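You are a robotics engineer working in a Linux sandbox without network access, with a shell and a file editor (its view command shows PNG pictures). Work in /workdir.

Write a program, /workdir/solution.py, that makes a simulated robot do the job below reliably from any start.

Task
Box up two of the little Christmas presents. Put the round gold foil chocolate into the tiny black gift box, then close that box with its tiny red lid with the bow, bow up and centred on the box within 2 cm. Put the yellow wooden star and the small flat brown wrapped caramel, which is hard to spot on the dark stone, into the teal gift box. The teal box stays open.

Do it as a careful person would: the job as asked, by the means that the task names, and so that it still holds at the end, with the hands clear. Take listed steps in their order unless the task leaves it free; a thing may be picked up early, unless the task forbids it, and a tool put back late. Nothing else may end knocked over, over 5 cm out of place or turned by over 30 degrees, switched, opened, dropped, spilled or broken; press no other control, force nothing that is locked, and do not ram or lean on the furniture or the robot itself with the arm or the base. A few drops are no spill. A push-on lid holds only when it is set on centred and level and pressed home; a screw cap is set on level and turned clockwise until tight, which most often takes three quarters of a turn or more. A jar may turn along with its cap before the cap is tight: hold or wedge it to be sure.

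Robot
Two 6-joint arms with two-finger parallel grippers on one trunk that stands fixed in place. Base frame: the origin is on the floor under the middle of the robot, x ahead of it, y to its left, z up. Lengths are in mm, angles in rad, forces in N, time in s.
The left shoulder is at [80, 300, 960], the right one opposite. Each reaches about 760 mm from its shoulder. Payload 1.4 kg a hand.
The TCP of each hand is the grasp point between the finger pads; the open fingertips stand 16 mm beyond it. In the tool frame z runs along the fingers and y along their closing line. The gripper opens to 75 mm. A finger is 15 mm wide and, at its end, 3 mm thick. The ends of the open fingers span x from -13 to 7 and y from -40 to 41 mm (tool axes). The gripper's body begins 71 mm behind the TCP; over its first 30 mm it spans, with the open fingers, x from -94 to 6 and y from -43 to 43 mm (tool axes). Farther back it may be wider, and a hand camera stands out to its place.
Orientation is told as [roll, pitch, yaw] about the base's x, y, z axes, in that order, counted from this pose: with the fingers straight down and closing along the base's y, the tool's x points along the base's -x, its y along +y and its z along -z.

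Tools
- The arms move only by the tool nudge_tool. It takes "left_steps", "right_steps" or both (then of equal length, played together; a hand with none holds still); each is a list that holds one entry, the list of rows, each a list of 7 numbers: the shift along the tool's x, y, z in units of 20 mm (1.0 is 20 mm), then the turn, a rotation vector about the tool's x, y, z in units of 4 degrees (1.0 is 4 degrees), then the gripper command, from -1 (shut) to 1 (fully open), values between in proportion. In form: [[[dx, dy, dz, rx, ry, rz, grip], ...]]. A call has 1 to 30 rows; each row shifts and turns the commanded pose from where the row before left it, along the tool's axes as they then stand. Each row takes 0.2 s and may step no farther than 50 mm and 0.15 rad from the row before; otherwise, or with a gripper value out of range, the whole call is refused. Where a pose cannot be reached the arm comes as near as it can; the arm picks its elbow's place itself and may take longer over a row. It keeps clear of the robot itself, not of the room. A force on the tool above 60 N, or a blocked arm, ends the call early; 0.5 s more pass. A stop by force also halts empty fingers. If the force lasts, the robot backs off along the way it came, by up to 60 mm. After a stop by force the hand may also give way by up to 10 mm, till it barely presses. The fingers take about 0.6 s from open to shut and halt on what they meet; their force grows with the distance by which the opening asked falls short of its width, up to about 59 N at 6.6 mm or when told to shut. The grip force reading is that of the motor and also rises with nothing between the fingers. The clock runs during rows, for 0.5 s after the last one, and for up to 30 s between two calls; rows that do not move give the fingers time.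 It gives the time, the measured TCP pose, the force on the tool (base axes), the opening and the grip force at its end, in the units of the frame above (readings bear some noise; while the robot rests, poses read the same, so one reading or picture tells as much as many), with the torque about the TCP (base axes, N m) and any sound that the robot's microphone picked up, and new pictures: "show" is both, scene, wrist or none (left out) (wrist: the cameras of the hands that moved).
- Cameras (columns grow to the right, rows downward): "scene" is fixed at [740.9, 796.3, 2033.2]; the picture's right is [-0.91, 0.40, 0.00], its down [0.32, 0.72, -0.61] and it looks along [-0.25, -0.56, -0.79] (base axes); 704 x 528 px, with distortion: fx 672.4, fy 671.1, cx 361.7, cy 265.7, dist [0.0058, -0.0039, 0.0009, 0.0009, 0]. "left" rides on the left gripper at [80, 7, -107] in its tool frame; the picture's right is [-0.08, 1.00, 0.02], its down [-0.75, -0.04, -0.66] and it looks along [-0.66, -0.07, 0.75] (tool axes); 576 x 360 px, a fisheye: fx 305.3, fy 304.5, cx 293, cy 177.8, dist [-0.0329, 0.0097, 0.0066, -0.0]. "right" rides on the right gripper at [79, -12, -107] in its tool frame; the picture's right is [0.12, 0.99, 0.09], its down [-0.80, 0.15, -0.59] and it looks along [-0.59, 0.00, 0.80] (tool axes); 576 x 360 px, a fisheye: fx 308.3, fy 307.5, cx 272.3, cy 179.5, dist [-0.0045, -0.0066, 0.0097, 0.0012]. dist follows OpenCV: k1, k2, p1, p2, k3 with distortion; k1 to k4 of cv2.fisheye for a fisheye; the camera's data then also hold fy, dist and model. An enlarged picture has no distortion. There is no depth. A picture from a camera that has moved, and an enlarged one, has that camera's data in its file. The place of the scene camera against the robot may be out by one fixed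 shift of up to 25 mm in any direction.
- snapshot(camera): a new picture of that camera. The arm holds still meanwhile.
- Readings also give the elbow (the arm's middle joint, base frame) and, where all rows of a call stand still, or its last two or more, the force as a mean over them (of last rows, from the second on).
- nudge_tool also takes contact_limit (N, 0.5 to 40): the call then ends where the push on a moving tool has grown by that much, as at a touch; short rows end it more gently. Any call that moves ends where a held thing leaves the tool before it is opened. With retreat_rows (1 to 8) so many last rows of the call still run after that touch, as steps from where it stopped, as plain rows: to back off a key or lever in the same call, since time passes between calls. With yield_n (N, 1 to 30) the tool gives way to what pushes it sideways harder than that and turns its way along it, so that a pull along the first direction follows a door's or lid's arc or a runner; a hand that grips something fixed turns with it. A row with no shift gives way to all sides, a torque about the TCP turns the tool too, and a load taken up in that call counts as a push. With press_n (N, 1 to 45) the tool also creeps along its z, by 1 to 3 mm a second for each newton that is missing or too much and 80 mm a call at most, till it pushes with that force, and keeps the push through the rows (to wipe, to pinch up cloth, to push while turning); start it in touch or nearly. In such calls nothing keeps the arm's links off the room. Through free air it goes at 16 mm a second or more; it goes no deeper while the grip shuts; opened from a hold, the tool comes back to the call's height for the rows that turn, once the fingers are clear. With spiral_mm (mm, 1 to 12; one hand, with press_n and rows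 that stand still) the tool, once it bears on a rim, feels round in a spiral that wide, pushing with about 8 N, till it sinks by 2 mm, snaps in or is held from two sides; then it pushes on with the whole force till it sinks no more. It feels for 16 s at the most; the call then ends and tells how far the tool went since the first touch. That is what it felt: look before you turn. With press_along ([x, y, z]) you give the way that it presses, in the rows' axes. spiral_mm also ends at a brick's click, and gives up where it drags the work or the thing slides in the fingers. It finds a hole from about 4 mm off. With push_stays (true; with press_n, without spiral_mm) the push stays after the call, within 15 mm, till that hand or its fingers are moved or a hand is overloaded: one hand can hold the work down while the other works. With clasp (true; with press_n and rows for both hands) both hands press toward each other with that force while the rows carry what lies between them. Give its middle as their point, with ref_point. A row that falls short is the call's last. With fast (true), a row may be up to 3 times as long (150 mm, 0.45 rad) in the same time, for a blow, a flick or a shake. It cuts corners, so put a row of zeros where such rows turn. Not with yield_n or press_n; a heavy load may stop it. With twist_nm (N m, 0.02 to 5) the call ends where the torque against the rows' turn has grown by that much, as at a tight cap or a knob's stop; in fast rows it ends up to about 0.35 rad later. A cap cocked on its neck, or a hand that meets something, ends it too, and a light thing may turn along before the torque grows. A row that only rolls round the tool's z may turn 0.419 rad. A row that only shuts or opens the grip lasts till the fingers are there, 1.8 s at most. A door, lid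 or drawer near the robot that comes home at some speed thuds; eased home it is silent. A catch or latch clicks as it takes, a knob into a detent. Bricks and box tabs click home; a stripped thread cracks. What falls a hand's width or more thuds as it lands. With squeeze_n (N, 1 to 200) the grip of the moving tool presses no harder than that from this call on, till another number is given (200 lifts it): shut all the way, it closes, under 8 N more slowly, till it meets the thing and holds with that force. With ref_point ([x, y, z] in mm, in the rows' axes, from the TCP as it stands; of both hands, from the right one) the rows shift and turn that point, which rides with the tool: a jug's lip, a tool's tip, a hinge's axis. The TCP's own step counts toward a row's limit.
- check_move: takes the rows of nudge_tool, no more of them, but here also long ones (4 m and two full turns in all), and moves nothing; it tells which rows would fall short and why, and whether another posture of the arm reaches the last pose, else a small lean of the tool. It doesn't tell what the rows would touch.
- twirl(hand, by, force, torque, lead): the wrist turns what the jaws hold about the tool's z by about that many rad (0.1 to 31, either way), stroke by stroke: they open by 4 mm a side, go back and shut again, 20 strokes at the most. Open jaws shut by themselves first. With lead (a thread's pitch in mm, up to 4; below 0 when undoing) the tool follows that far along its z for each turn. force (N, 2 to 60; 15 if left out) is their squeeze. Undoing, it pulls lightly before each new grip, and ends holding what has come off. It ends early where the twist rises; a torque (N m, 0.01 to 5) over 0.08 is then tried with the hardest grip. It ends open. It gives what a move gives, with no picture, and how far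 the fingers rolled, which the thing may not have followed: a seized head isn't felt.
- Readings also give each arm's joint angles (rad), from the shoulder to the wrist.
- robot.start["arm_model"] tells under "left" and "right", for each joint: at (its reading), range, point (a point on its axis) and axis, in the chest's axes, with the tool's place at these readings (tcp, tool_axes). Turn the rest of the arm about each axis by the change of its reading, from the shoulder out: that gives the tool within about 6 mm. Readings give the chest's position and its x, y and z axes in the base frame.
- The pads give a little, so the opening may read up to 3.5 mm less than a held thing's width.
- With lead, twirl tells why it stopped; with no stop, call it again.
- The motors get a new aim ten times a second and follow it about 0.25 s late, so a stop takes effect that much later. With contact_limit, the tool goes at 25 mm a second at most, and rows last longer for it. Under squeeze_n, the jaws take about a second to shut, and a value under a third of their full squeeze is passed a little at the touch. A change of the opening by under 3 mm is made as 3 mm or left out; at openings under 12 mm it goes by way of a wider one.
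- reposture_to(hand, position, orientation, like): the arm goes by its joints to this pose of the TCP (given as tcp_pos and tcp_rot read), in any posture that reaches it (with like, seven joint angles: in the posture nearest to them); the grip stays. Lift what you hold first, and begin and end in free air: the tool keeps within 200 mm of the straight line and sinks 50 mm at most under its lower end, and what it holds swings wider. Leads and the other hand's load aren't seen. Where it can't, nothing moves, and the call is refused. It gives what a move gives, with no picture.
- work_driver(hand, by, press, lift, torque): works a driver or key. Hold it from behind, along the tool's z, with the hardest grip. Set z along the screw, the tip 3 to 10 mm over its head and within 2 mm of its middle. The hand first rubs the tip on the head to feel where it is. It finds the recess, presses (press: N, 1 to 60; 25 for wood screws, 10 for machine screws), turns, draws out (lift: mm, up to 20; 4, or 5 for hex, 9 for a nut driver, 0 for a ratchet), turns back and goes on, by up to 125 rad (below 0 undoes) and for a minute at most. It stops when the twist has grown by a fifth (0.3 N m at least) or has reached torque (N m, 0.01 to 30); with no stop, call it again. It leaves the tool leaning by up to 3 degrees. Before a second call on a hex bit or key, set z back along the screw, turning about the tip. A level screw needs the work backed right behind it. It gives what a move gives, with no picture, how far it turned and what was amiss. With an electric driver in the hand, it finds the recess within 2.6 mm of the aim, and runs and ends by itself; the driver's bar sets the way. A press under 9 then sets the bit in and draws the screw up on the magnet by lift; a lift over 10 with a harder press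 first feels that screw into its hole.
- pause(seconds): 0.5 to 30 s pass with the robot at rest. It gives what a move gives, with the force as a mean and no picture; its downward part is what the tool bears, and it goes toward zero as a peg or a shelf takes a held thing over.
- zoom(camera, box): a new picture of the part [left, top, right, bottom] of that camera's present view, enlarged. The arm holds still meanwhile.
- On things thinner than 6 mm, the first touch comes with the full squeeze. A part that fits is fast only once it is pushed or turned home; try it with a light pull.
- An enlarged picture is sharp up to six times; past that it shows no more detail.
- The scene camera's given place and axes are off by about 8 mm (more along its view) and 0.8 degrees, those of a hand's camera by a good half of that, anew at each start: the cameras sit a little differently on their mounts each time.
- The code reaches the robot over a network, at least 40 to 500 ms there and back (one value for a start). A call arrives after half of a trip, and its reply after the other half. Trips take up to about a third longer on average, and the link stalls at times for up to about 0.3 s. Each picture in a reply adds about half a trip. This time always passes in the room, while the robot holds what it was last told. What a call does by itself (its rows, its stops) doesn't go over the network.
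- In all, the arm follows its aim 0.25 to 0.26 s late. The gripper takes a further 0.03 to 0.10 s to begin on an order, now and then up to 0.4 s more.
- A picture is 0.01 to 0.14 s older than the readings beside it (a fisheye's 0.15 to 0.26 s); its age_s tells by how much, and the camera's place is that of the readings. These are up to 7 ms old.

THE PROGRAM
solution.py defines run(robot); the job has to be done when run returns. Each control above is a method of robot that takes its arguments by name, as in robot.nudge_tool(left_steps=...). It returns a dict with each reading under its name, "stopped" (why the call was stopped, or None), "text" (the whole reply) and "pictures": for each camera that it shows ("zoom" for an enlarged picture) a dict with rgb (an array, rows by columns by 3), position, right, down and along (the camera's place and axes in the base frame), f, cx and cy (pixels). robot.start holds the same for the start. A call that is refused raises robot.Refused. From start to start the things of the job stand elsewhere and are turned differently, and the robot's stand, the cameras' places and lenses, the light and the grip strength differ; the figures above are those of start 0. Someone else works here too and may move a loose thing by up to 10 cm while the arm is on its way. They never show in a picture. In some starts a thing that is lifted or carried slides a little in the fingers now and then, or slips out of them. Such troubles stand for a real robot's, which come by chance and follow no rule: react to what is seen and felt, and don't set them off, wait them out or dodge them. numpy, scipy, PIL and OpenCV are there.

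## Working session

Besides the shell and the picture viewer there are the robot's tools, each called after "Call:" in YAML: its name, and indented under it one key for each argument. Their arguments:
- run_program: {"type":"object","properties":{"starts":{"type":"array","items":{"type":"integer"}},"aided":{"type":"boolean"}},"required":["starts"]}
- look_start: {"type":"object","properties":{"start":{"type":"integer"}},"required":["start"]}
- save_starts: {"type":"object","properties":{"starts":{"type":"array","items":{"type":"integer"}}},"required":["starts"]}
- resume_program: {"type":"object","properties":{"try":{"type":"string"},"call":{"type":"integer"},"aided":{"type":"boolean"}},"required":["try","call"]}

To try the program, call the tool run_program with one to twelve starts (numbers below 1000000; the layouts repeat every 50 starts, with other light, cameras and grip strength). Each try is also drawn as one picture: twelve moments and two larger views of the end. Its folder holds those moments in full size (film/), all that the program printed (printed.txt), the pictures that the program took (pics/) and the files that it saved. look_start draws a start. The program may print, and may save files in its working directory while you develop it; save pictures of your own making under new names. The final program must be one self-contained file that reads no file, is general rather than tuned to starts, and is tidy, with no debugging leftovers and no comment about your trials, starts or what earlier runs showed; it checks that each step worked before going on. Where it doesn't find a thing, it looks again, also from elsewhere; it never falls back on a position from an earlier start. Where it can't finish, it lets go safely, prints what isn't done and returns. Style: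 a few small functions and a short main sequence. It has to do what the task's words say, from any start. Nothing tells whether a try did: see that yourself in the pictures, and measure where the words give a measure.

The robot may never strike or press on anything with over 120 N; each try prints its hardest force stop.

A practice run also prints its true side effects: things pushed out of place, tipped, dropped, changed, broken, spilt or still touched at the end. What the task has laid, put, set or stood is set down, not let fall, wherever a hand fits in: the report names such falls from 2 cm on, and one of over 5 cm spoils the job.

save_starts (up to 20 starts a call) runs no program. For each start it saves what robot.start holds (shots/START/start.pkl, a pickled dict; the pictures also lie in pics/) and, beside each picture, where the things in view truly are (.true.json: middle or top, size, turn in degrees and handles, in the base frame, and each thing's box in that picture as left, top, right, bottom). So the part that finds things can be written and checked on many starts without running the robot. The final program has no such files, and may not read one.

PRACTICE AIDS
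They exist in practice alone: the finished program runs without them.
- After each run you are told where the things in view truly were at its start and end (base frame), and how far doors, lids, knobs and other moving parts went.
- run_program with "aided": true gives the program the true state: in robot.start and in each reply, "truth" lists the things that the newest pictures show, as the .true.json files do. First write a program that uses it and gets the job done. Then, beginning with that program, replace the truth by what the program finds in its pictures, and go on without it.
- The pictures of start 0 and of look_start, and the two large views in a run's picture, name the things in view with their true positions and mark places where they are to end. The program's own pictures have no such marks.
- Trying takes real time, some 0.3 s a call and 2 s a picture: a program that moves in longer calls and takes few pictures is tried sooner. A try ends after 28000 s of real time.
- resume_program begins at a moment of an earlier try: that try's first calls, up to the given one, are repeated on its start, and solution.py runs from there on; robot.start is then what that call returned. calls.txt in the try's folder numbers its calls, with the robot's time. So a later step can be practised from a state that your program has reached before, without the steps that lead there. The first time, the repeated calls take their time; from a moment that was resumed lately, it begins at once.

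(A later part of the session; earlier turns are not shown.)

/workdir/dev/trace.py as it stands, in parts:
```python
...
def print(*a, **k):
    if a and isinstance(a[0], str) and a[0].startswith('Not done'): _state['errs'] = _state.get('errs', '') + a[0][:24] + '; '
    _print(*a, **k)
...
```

Call:
resume_program:
  try: "runs/030_start30"
  call: 155

```text
start 30: the program ran to its end; ended at 233 s after 0 calls; force stops 0; side effects: ring box lid broken; ring box lid is still touched; picture: runs/032_start30/film.png
truly, at the start (base frame, mm): foil chocolate middle [705.0, -12.0, 914.0], turned -68.0 degrees; small gift box middle [642.0, -321.0, 918.0], turned -41.0 degrees; lid with a bow middle [525.0, -286.0, 915.0], turned -116.0 degrees; wooden star middle [546.0, 302.0, 913.0], turned 16.0 degrees; gift box middle [719.0, 89.0, 936.0], turned -28.0 degrees; wrapped caramel middle [564.0, 142.0, 914.0], turned -82.0 degrees; front packing tape middle [777.0, -356.0, 990.0], turned -90.0 degrees; mug middle [807.0, 292.0, 954.0], turned -131.0 degrees
truly, at the end (base frame, mm): foil chocolate middle [642.0, -321.0, 918.0], turned -44.0 degrees; small gift box middle [642.0, -321.0, 918.0], turned -41.0 degrees; lid with a bow middle [526.0, -287.0, 915.0], turned -117.0 degrees; wooden star middle [546.0, 302.0, 913.0], turned 16.0 degrees; gift box middle [719.0, 89.0, 936.0], turned -28.0 degrees; wrapped caramel middle [564.0, 142.0, 914.0], turned -82.0 degrees; front packing tape middle [777.0, -356.0, 990.0], turned -90.0 degrees; marker pen middle [836.0, -158.0, 914.0], turned -100.0 degrees; top kitchen chest drawer middle [790.0, -58.0, 773.0], slid to 0.0 (shut 0.0, open 585.0); marker cap middle [887.0, -168.0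, 913.0], turned -100.0 degrees; bottom packing tape middle [927.0, -356.0, 905.0], turned -90.0 degrees; brown parcel end middle [927.0, -329.0, 990.0], turned -90.0 degrees; box lid middle [669.0, -699.0, 926.0], turned -139.0 degrees; top packing tape middle [927.0, -357.0, 1075.0], turned -90.0 degrees
truly, parts that move: top kitchen chest drawer slides from 0 (shut) to 585 (open) mm: 0 at the start, 0 to 0 on the way, 0 at the end; second kitchen chest drawer slides from 0 (shut) to 585 (open) mm: 0 at the start, 0 to 0 on the way, 0 at the end
stopped in row 3 (right hand): the held thing left the tool; the commanded pose is now the measured one {'right_tcp_pos': [520.9, -294.8, 922.5], 'right_tcp_rot': [0.032, -0.796, 1.063], 'right_ft_force': [-0.6, 0.1, -0.3], 'right_mean force': [-0.08, 0.39, 1.45], 'right_moment': [0.04, 0.05, 0.03], 'right_finger_gap': 39.1, 'right_grip_force': 0.1, 'right_elbow': [217.0, -328.0, 1184.1]} time_s: 233.1
left_tcp_pos: [171.0, 473.0, 1008.6]
left_tcp_rot: [0.009, 0.0, 0.993]
left_ft_force: [-0.4, -0.5, -0.9]
left_mean force: [1.8, 1.43, 0.71]
left_moment: [0.0, -0.02, -0.02]
left_finger_gap: 74.9
left_grip_force: 0.1
left_joint angles: [-0.993, -0.08, 0.0, 1.789, 1.433, 1.58, 0.0]
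left_
```

```bash
cd /workdir && cat > solution.py <<'E'
def run(robot):
    for o in (49, 45.5, 42.3, 39):
        r = robot.nudge_tool(right_steps=[[[0, 0, 0, 0, 0, 0, 2 * o / 75 - 1]] * 3], squeeze_n=5)
        print(o, r["time_s"], r["stopped"], r["right_finger_gap"], r["right_grip_force"])
E
grep -n -i -B1 -A12 "lid" runs/01[4-6]*/printed.txt | cut -c1-170 | grep -i "gap\|force" | head -30
```

```text
(no output)
```

Call:
resume_program:
  try: "runs/030_start30"
  call: 154

```text
start 30: the program ran to its end; ended at 236 s after 4 calls; force stops 0; side effects: ring box lid is still touched; picture: runs/033_start30/film.png
truly, at the start (base frame, mm): foil chocolate middle [705.0, -12.0, 914.0], turned -68.0 degrees; small gift box middle [642.0, -321.0, 918.0], turned -41.0 degrees; lid with a bow middle [525.0, -286.0, 915.0], turned -116.0 degrees; wooden star middle [546.0, 302.0, 913.0], turned 16.0 degrees; gift box middle [719.0, 89.0, 936.0], turned -28.0 degrees; wrapped caramel middle [564.0, 142.0, 914.0], turned -82.0 degrees; front packing tape middle [777.0, -356.0, 990.0], turned -90.0 degrees; mug middle [807.0, 292.0, 954.0], turned -131.0 degrees
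truly, at the end (base frame, mm): foil chocolate middle [642.0, -321.0, 918.0], turned -44.0 degrees; small gift box middle [642.0, -321.0, 918.0], turned -41.0 degrees; lid with a bow middle [526.0, -287.0, 915.0], turned -116.0 degrees; wooden star middle [546.0, 302.0, 913.0], turned 16.0 degrees; gift box middle [719.0, 89.0, 936.0], turned -28.0 degrees; wrapped caramel middle [564.0, 142.0, 914.0], turned -82.0 degrees; front packing tape middle [777.0, -356.0, 990.0], turned -90.0 degrees; marker pen middle [836.0, -158.0, 914.0], turned -100.0 degrees; top kitchen chest drawer middle [790.0, -58.0, 773.0], slid to 0.0 (shut 0.0, open 585.0); marker cap middle [887.0, -168.0, 913.0], turned -100.0 degrees; bottom packing tape middle [927.0, -356.0, 905.0], turned -90.0 degrees; brown parcel end middle [927.0, -329.0, 990.0], turned -90.0 degrees; box lid middle [669.0, -699.0, 926.0], turned -139.0 degrees; top packing tape middle [927.0, -357.0, 1075.0], turned -90.0 degrees
truly, parts that move: top kitchen chest drawer slides from 0 (shut) to 585 (open) mm: 0 at the start, 0 to 0 on the way, 0 at the end; second kitchen chest drawer slides from 0 (shut) to 585 (open) mm: 0 at the start, 0 to 0 on the way, 0 at the end
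49 231.8 None 49.2 0.0
45.5 233.1 None 46.1 0.1
42.3 234.9 None 43.4 0.7
39 236.2 None 39.4 0.9
```

```bash
cd /workdir && ls dev dev/parts && wc -l dev/parts/* && cat dev/build.sh dev/ed.py
```

```text
dev:
base.py
build.sh
cal1.py
car1.py
car2.py
car3.py
cmp.py
collect1.py
conf1.py
ed.py
far.py
feat1.py
find1.py
find2.py
fing.pkl
fing1.py
fing2.py
fing3.py
fing4.py
fric.py
gaps.py
inhand.py
lib.py
lid1.py
lid2.py
lid3.py
lid4.py
log.sh
looks.py
maps.py
mkset.py
mont.py
moves.py
parts
parts_v1
plan1.py
plan2.py
raw.py
reg1.py
reg2.py
rep.py
sc1.py
sc2.py
scene.py
set
sets.py
star2.py
stone1.py
t_ctl.py
t_ctl2.py
t_lid.py
t_shape.py
t_star.py
tab.py
teal1.py
teal2.py
trace.py
truth.py

dev/parts:
p0_head.py
p1_geom.py
p2_shapes.py
p3_vision.py
p4_counter.py
p5_hand.py
p6_plan.py
p7_task.py
   41 dev/parts/p0_head.py
   79 dev/parts/p1_geom.py
  111 dev/parts/p2_shapes.py
  167 dev/parts/p3_vision.py
  192 dev/parts/p4_counter.py
  149 dev/parts/p5_hand.py
  146 dev/parts/p6_plan.py
  365 dev/parts/p7_task.py
 1250 total
#!/bin/sh
# usage: dev/build.sh [trace]
cd /workdir; cat dev/parts/p*.py > solution.py; [ -n "$1" ] && cat dev/trace.py >> solution.py; python3 -m py_compile solution.py; rm -rf __pycache__
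import glob
def ed(part,*pairs):
    f=glob.glob('/workdir/dev/parts/%s*.py'%part)[0] if '/' not in part else part; s=open(f).read()
    for a,b in zip(pairs[::2],pairs[1::2]):
        assert s.count(a)==1,(part,s.count(a),a); s=s.replace(a,b)
    open(f,'w').write(s)
```

```bash
cd /workdir && cat dev/parts/p0* dev/parts/p1* dev/parts/p2* dev/parts/p3* dev/parts/p4*
```

```text
"""Box up the presents."""
from dataclasses import dataclass, replace
from functools import cached_property

import cv2
import numpy as np
from numpy.linalg import inv, norm
from scipy import ndimage
from scipy.optimize import least_squares, minimize
from scipy.spatial import ConvexHull
from scipy.spatial.transform import Rotation

SHOULDER_OUT, UPPER_ARM, FOREARM, WRIST = 20.0, 264.0, 252.2, 74.0
WRIST_TO_TCP = np.array([44.0, 0.0, 166.3])
FINGERS_DOWN = np.diag([-1, 1, -1])                       # the tool's axes where its angles read zero
JOINT_RANGE = np.array([[-1.3, -1.0, 0.15, -1.2, -1.2, -2.04], [1.3, 1.6, 2.6, 1.75, 1.2, 2.04]])
JOINT_SPARE = np.array([0.1, 0.1, 0.12, 0.04, 0.1, 0.04])
ARM_ERRORS = np.r_[np.full(6, 0.04), np.full(3, 30.0)]    # usual offsets of the joints and of the arm's foot
FULL_GAP = 75.0
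GRASP_ROOM = 15.0                                         # how much wider than a thing the fingers open
TIP_HEIGHT = 3.0                                          # least height of a hand above the counter
LEANS = np.radians([-20, -10, 0, 10, 20, 28, 35, 41, 46, 50, 52, 54])
LID_OFF = 10.0                                            # how far a lid may be off the middle of its box
MOVES = 7                                                 # for each thing, at the most
STAGING_COST = 4.0
DRAG_GAP, DRAG_LENGTH = 50.0, 45.0
PAD = np.array([-1.0, 0.0, 9.0])                          # the point between the pads that holds small things
PARKED = (170, 470, 100)
OUTLOOKS = [(450, 380, 0.31, 0), (470, 210, 0.38, 0), (450, 40, 0.52, 0.44)]
WRIST_BOX = [108, 0, 468, 360]
COUNTER_HEIGHT = 910.0                                    # a first guess, which the survey corrects
MAP_CORNER, MAP_SIZE = np.array([280.0, -660.0]), np.array([630.0, 1320.0])
GRAIN_CELL = 0.7
SLIDE, SLIDE_AND_TURN = np.eye(6)[:3], np.eye(6)[[0, 1, 5]]
MM_PER_STEP = np.repeat([1, 200], 3)                      # weighs a shift and a rotation vector alike


class Setback(Exception):
    """A step did not work, or something is not where it was."""


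# ---------------------------------------------------------------- geometry

def pose(position=(0, 0, 0), axes=np.eye(3)):
    """A 4 x 4 pose, or a stack of them."""
    position, axes = np.asarray(position, float), np.asarray(axes)
    out = np.zeros(np.broadcast_shapes(position.shape[:-1], axes.shape[:-2]) + (4, 4))
    out[..., :3, :3], out[..., :3, 3], out[..., 3, 3] = axes, position, 1
    return out


def turn(axis, angle):
    """The pose turned by an angle, or by each of many, about "x", "y" or "z"."""
    angle = np.asarray(angle, float)
    axes = Rotation.from_euler(axis, angle.reshape(-1, 1)).as_matrix()
    return pose(axes=axes.reshape(angle.shape + (3, 3)))


def upright(x, y, yaw, z=0.0):
    return pose(np.stack(np.broadcast_arrays(x, y, z), -1)) @ turn("z", yaw)


def raised(place, height):
    return pose((0, 0, height)) @ place


def shrunk(place, factor):
    return pose(place[:3, 3] / factor, place[:3, :3])


def heading(place):
    return np.arctan2(place[..., 1, 0], place[..., 0, 0])


def apart(one, other):
    return norm(one[:2, 3] - other[:2, 3])


def carry(place, points):
    """Points given in a pose's frame, or in each of many, as seen from outside."""
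    return np.asarray(points, float) @ np.swapaxes(place[..., :3, :3], -1, -2) + place[..., None, :3, 3]


def shifted(place, step):
    """The pose moved by a shift and a rotation vector, both in outer axes."""
    return pose(place[:3, 3] + step[:3], Rotation.from_rotvec(step[3:]).as_matrix() @ place[:3, :3])


def step_between(start, end):
    twist = Rotation.from_matrix(end[..., :3, :3] @ np.swapaxes(start[..., :3, :3], -1, -2)).as_rotvec()
    return np.concatenate([end[..., :3, 3] - start[..., :3, 3], twist], -1)


def grid(*values):
    return np.stack(np.meshgrid(*values, indexing="ij"), -1).reshape(-1, len(values))


def tool_pose(joints):
    """Forward kinematics, from the point of the first axis at shoulder height."""
    swing, shoulder, elbow, pitch, side, roll = np.moveaxis(joints, -1, 0)
    return (turn("z", swing) @ pose((SHOULDER_OUT, 0, 0)) @ turn("y", shoulder) @ pose((0, 0, UPPER_ARM))
            @ turn("y", elbow) @ pose((0, 0, FOREARM)) @ turn("y", pitch) @ pose((0, 0, WRIST))
            @ turn("x", -side) @ turn("z", roll) @ pose(WRIST_TO_TCP))


def joint_angles(tool, least_elbow=0.0):
    """Inverse of tool_pose for one or many poses; out of reach, the arm points toward them."""
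    wrist = tool[..., :3, 3] - tool[..., :3, :3] @ WRIST_TO_TCP
    swing = np.arctan2(wrist[..., 1], wrist[..., 0])
    axes = (turn("z", -swing) @ tool)[..., :3, :3]
    slope = np.pi - np.arctan2(axes[..., 0, 2], -axes[..., 2, 2])
    out = np.hypot(wrist[..., 0], wrist[..., 1]) - SHOULDER_OUT - WRIST * np.sin(slope)
    up = wrist[..., 2] - WRIST * np.cos(slope)
    elbow = np.arccos(np.clip((out**2 + up**2 - UPPER_ARM**2 - FOREARM**2) / (2 * UPPER_ARM * FOREARM), -1, np.cos(least_elbow)))
    shoulder = np.arctan2(out, up) - np.arctan2(FOREARM * np.sin(elbow), UPPER_ARM + FOREARM * np.cos(elbow))
    side = np.arcsin(np.clip(axes[..., 1, 2], -1, 1))
    roll = np.arctan2(axes[..., 1, 0], axes[..., 1, 1])
    return np.stack([swing, shoulder, elbow, slope - shoulder - elbow, side, roll], -1)


# ---------------------------------------------------------------- shapes

@dataclass(eq=False)
class Shape:
    """A thing as convex parts, with its origin under its middle."""
    name: str
    parts: list
    tint: tuple            # weights on log red, green and blue that make it stand out from its ground
    period: float = np.pi  # the least turn that leaves it looking the same
    glossy: bool = False   # shows its tint only when seen from above
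    sure: float = 0.45     # the outline score from which it counts as seen
    walls: list = None     # the solid parts of a hollow thing
    patch: "Shape" = None  # a part with a tint of its own that is easier to spot
    grips: list = ()       # x, y, heading of the hand, and the width between the pads
    slant: float = 0.0     # how far the closing line may comfortably slope
    waist: float = 8.0     # how high the fingertips may be and still hold it
    squeeze: float = 14.0
    pinch: float = np.inf  # how far the fingers may close beyond the touch
    slack: float = 5.0     # how far they open to let go in a box

    @cached_property
    def corners(self):
        return np.vstack(self.parts)

    @cached_property
    def radius(self):
        return norm(self.corners[:, :2], axis=1).max()

    @cached_property
    def size(self):
        return np.r_[np.ptp(self.corners[:, :2], axis=0), self.corners[:, 2].max()]

    @cached_property
    def skin(self):
        return wire(self.parts, 6)

    def squashed(self, axis, width):
        """The shape pressed together to a width along an axis."""
        def press(shape):
            return shape and replace(shape, parts=[part @ matrix for part in shape.parts], patch=press(shape.patch))
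        matrix = np.eye(3) - max(1 - width / np.ptp(self.corners @ axis), 0) * np.outer(axis, axis)
        return press(self)


def block(length, width, foot, top):
    return grid([-length / 2, length / 2], [-width / 2, width / 2], [foot, top])


def ring(along, across, height, count=16):
    angle = np.arange(count) * 2 * np.pi / count
    return np.c_[along * np.cos(angle), across * np.sin(angle), np.full(count, height)]


def repeated(part, count):
    return list(carry(turn("z", np.arange(count) * 2 * np.pi / count), part))


def open_box(name, length, width, height, wall, **looks):
    ends = repeated(block(wall, width, 0, height) + ((length - wall) / 2, 0, 0), 2)
    sides = repeated(block(length, wall, 0, height) + (0, (width - wall) / 2, 0), 2)
    return Shape(name, [block(length, width, 0, height)], walls=[block(length, width, 0, 2), *ends, *sides], **looks)


def wire(parts, spacing):
    """Points along the edges of convex parts."""
    edges = [part[[face[i - 1], face[i]]] for part in parts for face in ConvexHull(part).simplices for i in range(3)]
    points = np.vstack([*parts, *(np.linspace(a, b, 2 + int(norm(a - b) / spacing)) for a, b in edges)])
    return points[np.unique(points // spacing, axis=0, return_index=True)[1]]


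def placed(places, *but):
    """The parts of all the shapes at their places, but for some."""
    return [carry(place, part) for shape, place in places.items() if shape not in but for part in shape.parts]


def finger_parts(gap):
    """Both fingers in the tool frame, section by section from the tips."""
    cuts = [grid([back, 6.5], [gap / 2 + inner, gap / 2 + outer], [z]) for z, back, inner, outer in FINGER_CUTS]
    return [np.vstack(cuts[i:i + 2]) * (1, side, 1) for i in range(len(cuts) - 1) for side in (1, -1)]


def hand_points(gap):
    """Points all over a hand in the tool frame, for one gap or for each of many."""
    return HAND + np.multiply.outer(np.asarray(gap) / 2, HAND_SPREAD)


FINGER_CUTS = [(16, -5, 0, 2.6), (-10, -30, 1.0, 9.0), (-33, -52, 2, 20), (-54, -94, 3, 30), (-75, -94, 3, 30)]
FINGER = np.vstack([np.linspace((x0, a[3], a[0]), (x1, b[3], b[0]), 9) for a, b in zip(FINGER_CUTS, FINGER_CUTS[1:4])
                    for x0, x1 in ((6.5, 6.5), (a[1], b[1]))])
HOUSING = [grid([-100, 12], [-62, 62], [-100, -62]), grid([-130, 10], [-45, 45], [-200, -125]),
           carry(pose((89, 0, -114)) @ turn("y", -0.65), block(18, 62, -17.5, 17.5))]
HAND = np.vstack([FINGER, FINGER * (1, -1, 1), wire(HOUSING, 16)])
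HAND_SPREAD = np.outer(np.repeat([1, -1, 0], [len(FINGER), len(FINGER), len(HAND) - 2 * len(FINGER)]), (0, 1, 0))

STAR_POINT = [(x, y, z) for x, y in ((0, 0), (15.3, -11.1), (38, 0), (15.3, 11.1)) for z in (0, 16)]
BLACK_BOX = open_box("black box", 48, 34, 27, 2, tint=(-4, -4, 5))
TEAL_BOX = open_box("teal box", 100.5, 100.5, 62, 4, tint=(-4, 3, 1), period=np.pi / 2, sure=0.35)
CHOCOLATE = Shape("chocolate", [np.vstack([ring(r, r, z) for r, z in ((9, 0), (11.5, 4), (11.5, 9), (9, 14), (4, 17.5))])],
                  (3, 5, -8), 0.1, grips=[(0, 0, yaw, 23) for yaw in np.arange(24) * np.pi / 12], slant=0.19, waist=8.5)
BOW = np.vstack([ring(r, 0.75 * r, z) for r, z in ((26.2, 10.3), (29.4, 12.6), (27.7, 16.4), (19, 20.4))])
LID = Shape("lid", [block(48.5, 35.5, 4.2, 7.5), BOW], (1, -6, 4), sure=0.4, patch=Shape("bow", [BOW], (5, -5, 0)),
            grips=[(0, 0, i * np.pi / 2, (44, 58)[i % 2]) for i in range(4)], slant=0.06, waist=9,
            squeeze=5, pinch=5, slack=20)
STAR = Shape("star", repeated(STAR_POINT, 5), (3, 3, -5), 0.4 * np.pi, slant=0.07, waist=9, squeeze=22,
             grips=[(-back * np.cos(yaw), -back * np.sin(yaw), yaw + flip, 44)
                    for yaw in np.arange(5) * 0.4 * np.pi for flip, back in ((0, 28), (np.pi, 32))])
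CARAMEL = Shape("caramel", [np.vstack([block(90, 16, 4, 8), block(40, 26, 0, 10), block(55, 10, 0, 18)])], (14, -7, -10), glossy=True, sure=0.35,
                grips=[(0, 0, 0, 26), (0, 0, np.pi, 26)], slant=0.16)
BOX_OF = {CHOCOLATE: BLACK_BOX, LID: BLACK_BOX, STAR: TEAL_BOX, CARAMEL: TEAL_BOX}


# ---------------------------------------------------------------- pictures

@dataclass
class View:
    """A picture without distortion. Wholly black pixels count as unseen."""
    rgb: np.ndarray
    lens: np.ndarray
    place: np.ndarray

    @classmethod
    def of(cls, picture):
        lens = np.array([[picture["f"], 0, picture["cx"]], [0, picture["f"], picture["cy"]], [0, 0, 1]])
        axes = Rotation.from_matrix(np.c_[picture["right"], picture["down"], picture["along"]]).as_matrix()
        return cls(np.maximum(picture["rgb"], 1).astype(np.uint8), lens, pose(picture["position"], axes))

    def moved(self, step):
        return replace(self, place=shifted(self.place, np.asarray(step)))

    def seen_from(self, frame):
        return replace(self, place=frame @ self.place)

    def project(self, points):
        ahead = (np.asarray(points) - self.place[:3, 3]) @ self.place[:3, :3] @ self.lens.T
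        return ahead[..., :2] / np.maximum(ahead[..., 2:], 1)

    def ground(self, pixels):
        rays = np.c_[pixels, np.ones(len(pixels))] @ inv(self.lens).T @ self.place[:3, :3].T
        return self.place[:3, 3] - rays * (self.place[2, 3] / rays[:, 2:])

    def at_height(self, place, z):
        """The place at another height that lies on the same line of sight."""
        ray = self.place[:3, 3] - place[:3, 3]
        return pose(ray * (z - place[2, 3]) / ray[2]) @ place

    def sees(self, points):
        return ndimage.map_coordinates(self.rgb[..., 0], self.project(points).T[::-1], order=0) > 0

    def from_above(self, corner, size, cell):
        """The picture laid out on the counter, with x along rows and y down columns."""
        to_pixel = self.lens @ inv(self.place)[:3] @ [[cell, 0, corner[0]], [0, cell, corner[1]], [0, 0, 0], [0, 0, 1]]
        columns, rows = np.round(np.asarray(size) / cell).astype(int)
        plan = cv2.warpPerspective(self.rgb, to_pixel, (columns, rows), flags=cv2.INTER_LINEAR | cv2.WARP_INVERSE_MAP)
        plan[to_pixel[2, 0] * np.arange(columns) + to_pixel[2, 1] * np.arange(rows)[:, None] < -to_pixel[2, 2]] = 0
        return plan

    def around(self, point, radius, cell):
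        """A small square view centred on a point, where a pixel spans `cell` mm."""
        ray = (point - self.place[:3, 3]) @ self.place[:3, :3]
        axes = Rotation.from_euler("YX", [np.arctan2(ray[0], ray[2]), -np.arcsin(ray[1] / norm(ray))]).as_matrix()
        size = int(2 * radius / cell)
        lens = np.array([[norm(ray) / cell, 0, size / 2], [0, norm(ray) / cell, size / 2], [0, 0, 1]])
        fine = int(np.clip(np.ceil(self.lens[0, 0] / lens[0, 0]), 1, 4))
        shrink = np.array([[1, 0, (1 - fine) / 2], [0, 1, (1 - fine) / 2], [0, 0, fine]])
        rgb = cv2.warpPerspective(self.rgb, self.lens @ axes @ inv(lens) @ shrink, (size * fine,) * 2,
                                  flags=cv2.INTER_LINEAR | cv2.WARP_INVERSE_MAP).astype(np.float32)
        rgb[rgb == 0] = np.nan
        return View(cv2.resize(rgb, (size, size), interpolation=cv2.INTER_AREA), lens, self.place @ pose(axes=axes))

    def silhouette(self, parts, place):
        mask = np.zeros(self.rgb.shape[:2], np.uint8)
        for part in parts:
            corners = np.clip(self.project(carry(place, part)), -8000, 8000)
            cv2.fillConvexPoly(mask, cv2.convexHull(np.round(corners * 16).astype(np.int32)), 1, shift=4)
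        return mask

    def without(self, parts, place=pose(), margin=9):
        """The view with something that stands in the way blacked out."""
        hidden = cv2.dilate(self.silhouette(parts, place), np.ones((margin, margin)))
        return replace(self, rgb=self.rgb * (1 - hidden[..., None]))


def colours(view, part, place):
    """Log red and blue against green for each square millimetre of a part; NaN around it."""
    view = view.around(carry(place, part).mean(0), norm(np.ptp(part, axis=0)) / 2 + 3, 1.0)
    tone = np.log(cv2.GaussianBlur(view.rgb, (3, 3), 0) + 5)
< truncated lines 307-325 >
...ot(one, other).real / (norm(one) * norm(other)) if seen.mean() > 0.2 else None


def sample(image, pixels):
    return cv2.remap(image, pixels.astype(np.float32), None, cv2.INTER_LINEAR, borderValue=np.nan)


class Contrast:
    """Scores how well a shape's outline parts its own tint from the ground, near one place of a view."""

    def __init__(self, view, shape, place, leeway, reach):
        self.shape, cell = shape, reach / 2
        middle = carry(place, shape.corners).mean(0)
        self.view = view.around(middle, 1.15 * norm(shape.size) / 2 + leeway + 3 * reach, cell)
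        self.tint = cv2.GaussianBlur(np.log(self.view.rgb + 5) @ np.float32(shape.tint), (5, 5), 1.1)

    def outline(self, place, count):
        contours, _ = cv2.findContours(self.view.silhouette(self.shape.parts, place), cv2.RETR_EXTERNAL, cv2.CHAIN_APPROX_NONE)
        contours = [c[:, 0] for c in contours] or [np.zeros((1, 2))]
        points = np.vstack(contours)
        along = np.vstack([np.roll(c, -3, 0) - np.roll(c, 3, 0) for c in contours])
        inward = along[:, ::-1] * (1, -1) / (norm(along, axis=1, keepdims=True) + 1e-6)
        every = max(1, len(points) // count)
        return points[::every], inward[::every]

    def score(self, place, shifts=np.zeros((1, 2)), count=1000):
        """From 0 (nothing there) toward 1, for each shift of the outline in pixels."""
        points, inward = self.outline(place, count)
        points = points + shifts[:, None]
        rise = sample(self.tint, points + 2 * inward) - sample(self.tint, points - 2 * inward)
        seen = np.isfinite(rise).sum(1)
        return np.nansum(rise / (1 + abs(rise)), 1) / np.maximum(seen, 0.6 * len(inward))


def showing(views, shape, place):
    """How clearly the views show a shape at a place."""
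    return np.mean([Contrast(view, part, place, 0, 1.5).score(place) for view in views for part in (shape, shape.patch) if part])


def fit(views, shape, place, ways=SLIDE_AND_TURN, reaches=(3.0, 1.2, 0.5), leash=np.inf):
    """Refine a pose along some ways, each a shift and a rotation vector. Returns it with its score."""
    ways, start = np.asarray(ways) * np.repeat([1, 2 / norm(shape.size)], 3), place[:3, 3]

    def misfit(x):
        moved = shifted(place, x @ ways)
        return (norm(moved[:3, 3] - start) / leash)**2 - np.mean([judge.score(moved) for judge in judges])
    for reach in reaches:
        judges = [Contrast(view, part, place, 3 * reach, reach) for view in views for part in (shape, shape.patch) if part]
        simplex = np.vstack([np.zeros(len(ways)), reach * np.eye(len(ways))])
        best = minimize(misfit, simplex[0], method="Nelder-Mead", options=dict(initial_simplex=simplex, xatol=0.1 * reach, fatol=0.01))
        place = shifted(place, best.x @ ways)
    return place, showing(views, shape, place)


def search(view, shape, spots, keep=5):
    """The best places and scores for a shape standing at any of the spots (x, y), best first."""
    if not len(spots):
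        return []
    tile = 0.1 * norm(view.place[:3, 3] - np.r_[spots.mean(0), 0])
    tiles = np.floor((spots - spots.min(0)) / tile) @ (1, 1000)
    yaws = np.linspace(0, shape.period, int(np.ceil(shape.period * shape.radius / 6)), endpoint=False)
    rough = []
    for key in np.unique(tiles):
        group = np.c_[spots[tiles == key], np.full(np.sum(tiles == key), shape.size[2] / 2)]
        middle = group.mean(0)
        judge = Contrast(view, shape.patch or shape, upright(*middle[:2], 0), tile, 3.0)
        shifts = judge.view.project(group) - judge.view.project(middle)
        scores = np.array([judge.score(upright(*middle[:2], yaw), shifts, 30) for yaw in yaws])
        yaw, spot = np.unravel_index(scores.argmax(), scores.shape)
        rough.append((upright(*group[spot, :2], yaws[yaw]), scores.max()))
    rough.sort(key=lambda found: -found[1])
    return sorted((fit([view], shape, place) for place, _ in rough[:keep]), key=lambda found: -found[1])


# ---------------------------------------------------------------- the counter

def grain(view, corner, size):
    """The stone's fine speckle seen from above, at even strength; 0 where unseen."""
    plan = view.from_above(corner, size, GRAIN_CELL)
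    grey = np.log(plan.mean(2, dtype=np.float32) + 6)
    speckle = cv2.GaussianBlur(grey, (0, 0), 1.0) - cv2.GaussianBlur(grey, (0, 0), 3.5)
    speckle /= np.sqrt(cv2.GaussianBlur(speckle**2, (0, 0), 5)) + 0.004
    return speckle * cv2.erode(plan.all(2).astype(np.uint8), np.ones((13, 13)))


def match_grain(view, stone, leeway, patch=48, span=432):
    """Rows of x, y where the view puts a patch of stone and x, y where the map has it."""
    start = ((view.place[:2, 3] + 130 * view.place[:2, 2] - MAP_CORNER) / GRAIN_CELL).astype(int) - span // 2
    seen = grain(view, MAP_CORNER + start * GRAIN_CELL, [span * GRAIN_CELL] * 2)
    known = cv2.warpAffine(stone, np.c_[np.eye(2), leeway - start], (span + 2 * leeway,) * 2)
    pairs = []
    for i, j in grid(*[np.arange(0, span - patch + 1, patch // 2)] * 2):
        piece, wide = seen[j:j + patch, i:i + patch], patch + 2 * leeway
        if np.mean(piece != 0) < 0.75:
            continue
        likeness = cv2.matchTemplate(known[j:j + wide, i:i + wide], piece, cv2.TM_CCORR) / patch**2
        _, peak, _, (x, y) = cv2.minMaxLoc(likeness)
        if peak > 0.12 and 0 < min(x, y) and max(x, y) < 2 * leeway:
            before, after = likeness[[y, y - 1], [x - 1, x]], likeness[[y, y + 1], [x + 1, x]]
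            shift = np.array([x, y]) - leeway + (before - after) / (2 * (before + after) - 4 * peak)
            middle = MAP_CORNER + (start + (i, j) + (patch - 1) / 2) * GRAIN_CELL
            pairs.append([*middle, *(middle + shift * GRAIN_CELL)])
    return np.reshape(pairs, (-1, 4))


def register(view, stone, leeways, doubt):
    """Find a hand camera's place from the grain. Returns the view, points and their pixels, or None."""
    guess, spread = view, doubt / MM_PER_STEP
    for leeway in leeways:
        pairs = match_grain(view, stone, leeway)
        if len(pairs) >= 8:
            model = cv2.estimateAffine2D if leeway > 20 else cv2.findHomography
            _, agree = model(pairs[:, :2].copy(), pairs[:, 2:].copy(), method=cv2.RANSAC,
                             ransacReprojThreshold=0.7 + leeway / 30, maxIters=20000)
            pairs = pairs[agree.ravel() > 0]
        if len(pairs) < 8:
            return None
        pixels, points = view.project(np.insert(pairs[:, :2], 2, 0, 1)), np.insert(pairs[:, 2:], 2, 0, 1)

        def misfit(step):
            return np.r_[(guess.moved(step).project(points) - pixels).ravel(), step / spread]
        view = guess.moved(least_squares(misfit, np.zeros(6), loss="soft_l1", x_scale=spread).x)
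    return (view, points, pixels) if len(points) >= 14 else None


def disc(radius):
    return cv2.getStructuringElement(cv2.MORPH_ELLIPSE, (2 * int(radius) + 1,) * 2)


def on_map(layer, points):
    """The values of a map, one cell to the millimetre, under some points."""
    cells = np.clip(points[..., :2] - MAP_CORNER + 0.5, 0, MAP_SIZE - 1).astype(np.int32)
    return layer[cells[..., 1], cells[..., 0]]


def bare_stone(view):
    """A map of the empty counter: the largest area that no clear edge crosses."""
    plan = replace(view, rgb=cv2.blur(view.rgb, (3, 3))).from_above(MAP_CORNER, MAP_SIZE, 1)
    tone = cv2.GaussianBlur(np.log(cv2.medianBlur(plan, 7) + np.float32(20)), (0, 0), 1)
    slope = cv2.morphologyEx(3 * tone - 2 * tone.mean(2, keepdims=True), cv2.MORPH_GRADIENT, disc(2)).max(2)
    count, edges, stats, _ = cv2.connectedComponentsWithStats(np.uint8(slope > 0.14))
    clear = (ndimage.maximum(slope, edges, range(count)) > 0.28) & (stats[:, cv2.CC_STAT_AREA] > 120)
    count, areas = cv2.connectedComponents(cv2.erode(np.uint8(~clear[edges] & plan.all(2)), disc(5)))
    shares = np.bincount(on_map(areas, grid(range(520, 720, 4), range(-200, 200, 4))), minlength=count + 1)
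    return cv2.dilate(np.uint8(areas == 1 + shares[1:].argmax()), disc(5))


class Counter:
    """The scene camera's picture of the counter. Its top is the plane z = 0 of all places."""

    def __init__(self, robot):
        self.robot = robot
        camera = View.of(robot.start["pictures"]["scene"])
        self.view = View(camera.rgb.repeat(4, 0).repeat(4, 1), np.diag([4, 4, 1]) @ camera.lens,
                         raised(camera.place, -COUNTER_HEIGHT))
        self.photograph()

    def photograph(self):
        """Piece a sharp picture of the working area together from enlarged tiles."""
        rgb = np.zeros_like(self.view.rgb)
        tile = np.array(rgb.shape[1::-1]) // 16
        area = self.view.project(grid(np.arange(330, 830, 10), np.arange(-560, 541, 10), [0]))
        for corner in grid(range(4), range(4)):
            if np.all(area // (4 * tile) == corner, 1).sum() > 15:
                box = np.r_[corner * tile, (corner + 1) * tile].tolist()
                part = View.of(self.robot.zoom(camera="scene", box=box)["pictures"]["zoom"])
                to_whole = self.view.lens @ inv(part.lens) @ [[1, 0, -2], [0, 1, -2], [0, 0, 1]]
                cv2.warpAffine(cv2.copyMakeBorder(part.rgb, 2, 2, 2, 2, cv2.BORDER_REPLICATE), to_whole[:2],
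                               rgb.shape[1::-1], rgb, cv2.INTER_LINEAR, cv2.BORDER_TRANSPARENT)
        self.adopt(replace(self.view, rgb=rgb))

    def close_up(self, points):
        """A new enlarged view of the surroundings of some points."""
        half = np.array([88, 66])
        middle = np.clip(self.view.project(points).mean(0) // 4, half, np.array(self.view.rgb.shape[1::-1]) // 4 - half)
        picture = self.robot.zoom(camera="scene", box=np.r_[middle - half, middle + half].astype(int).tolist())
        return replace(View.of(picture["pictures"]["zoom"]), place=self.view.place)

    def adopt(self, view):
        self.view, self.stone, self.bare = view, grain(view, MAP_CORNER, MAP_SIZE), bare_stone(view)

    def front(self):
        """How far ahead the counter begins."""
        return MAP_CORNER[0] + np.median(self.bare[460:860].argmax(1))

    def extend(self, view):
        """Add the grain that a hand's camera sees nearby and the scene camera does not."""
        near = cv2.circle(np.zeros_like(self.stone), np.int32((view.place[:2, 3] - MAP_CORNER) / GRAIN_CELL), 420, 1, -1)
        self.stone = np.where(self.stone == 0, near * grain(view, MAP_CORNER, MAP_SIZE), self.stone)

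    def track(self, view):
        """Register a hand's camera whose place is roughly known."""
        return register(view, self.stone, (16, 5), 2) or register(view, self.stone, (50, 14, 5), 3)

    def recognise(self, view):
        """Register a hand's camera that may be far off, by trying many tilts of it."""
        best, most = None, 28
        for tilt in sorted(grid([0, 1, -1, 2, -2], [0, 1, -1], [0, 1.5, -1.5]), key=norm):
            fix = register(view.moved(np.r_[0, 0, 0, 0.07 * view.place[:3, :3] @ tilt]), self.stone, (80, 14, 5), 25)
            if fix and len(fix[1]) > most:
                best, most = fix, len(fix[1])
            if most > 60:
                break
        return best

    def level(self, fixes):
        """Correct the scene camera's tilt, so that it lays the grain out as the hands' registered views do."""
        middle = pose((550, 0, 0))

        def tilted(angles):
            return replace(self.view, place=middle @ turn("x", angles[0]) @ turn("y", angles[1]) @ inv(middle) @ self.view.place)

        def misfit(x):
            return np.concatenate([(view.moved(step).ground(pixels) - tilted(x).ground(self.view.project(points))).ravel()
                                   for (view, points, pixels), step in zip(fixes, x[2:].reshape(-1, 6))] + [5 * x[:2]])
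        self.adopt(tilted(least_squares(misfit, np.zeros(2 + 6 * len(fixes)), loss="soft_l1", f_scale=0.15, x_scale="jac").x))

    def islands(self, shape):
        """The spots where something of about this shape's size stands, with bare stone around it."""
        rim = disc(shape.radius + 22) - np.pad(disc(shape.radius + 14), 8)
        around = cv2.filter2D(np.float32(self.bare), -1, rim / rim.sum(), borderType=cv2.BORDER_CONSTANT)
        spots = grid(range(340, 830, 3), range(-560, 560, 3), [shape.size[2] / 2])
        seen = self.view.ground(self.view.project(spots))
        return spots[(on_map(cv2.dilate(self.bare, disc(5)), seen) == 0) & (on_map(around, seen) > 0.35), :2]

    def find(self, shape, others, last=None, earlier=None):
        """The likeliest place of a thing on the counter, away from the others, or None.

        Out of sight, it stays at its last place. What an earlier view already shows elsewhere is another thing.
        """
        view, spots = self.view.without(placed(others), margin=3), self.islands(shape)
        spots = spots[view.sees(np.insert(spots, 2, shape.size[2] / 2, 1))]

        def merit(found):
            place, score = found
            judge = Contrast(self.view, shape, place, 10, 3.0)
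            points, inward = judge.outline(place, 60)
            outside, inside = (on_map(self.bare, judge.view.ground(points + way * inward)) for way in (-7, 2))
            return score + 0.4 * np.mean(outside > inside)
        if last is not None and view.sees(carry(last, shape.skin)).mean() < 0.8:
            return fit([view], shape, view.at_height(last, 0), SLIDE[:2], leash=20)[0]
        seen = search(view, shape, spots, 7)
        if earlier:
            seen = [found for found in seen if (unchanged(earlier, view, shape, found[0]) or 0) < 0.55]
        seen = [found for found in seen if found[1] > shape.sure]
        if last is not None:
            again = fit([view], shape, view.at_height(last, 0))
            seen += [again] if again[1] > 0.7 * shape.sure else []
        return max(seen, key=merit)[0] if seen else None

    def clutter(self, places):
        """A map of how high the things that are no part of the job can be, judged by their outlines."""
        view = self.view.without([carry(place, shape.corners) for shape, place in places.items()], margin=45)
        front = ndimage.minimum_filter1d(np.where(self.bare.any(1), self.bare.argmax(1), MAP_SIZE[0]), 121)
        covered = np.uint8((self.bare == 0) & (np.arange(MAP_SIZE[0]) > front[:, None] + 15))
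        unknown = covered * view.from_above(MAP_CORNER, MAP_SIZE, 1).all(2)
        heights = np.float32(18) * cv2.morphologyEx(unknown, cv2.MORPH_OPEN, disc(6))
        column = cv2.morphologyEx(unknown, cv2.MORPH_OPEN, disc(25))
        for height in range(10, 190, 10):
            spread = view.place[2, 3] / (view.place[2, 3] - height)
            shadow = np.c_[spread * np.eye(2), (1 - spread) * (view.place[:2, 3] - MAP_CORNER)]
            column &= cv2.warpAffine(covered, shadow, covered.shape[::-1], flags=cv2.WARP_INVERSE_MAP, borderValue=1)
            heights[column > 0] = height + 10
        return heights
```

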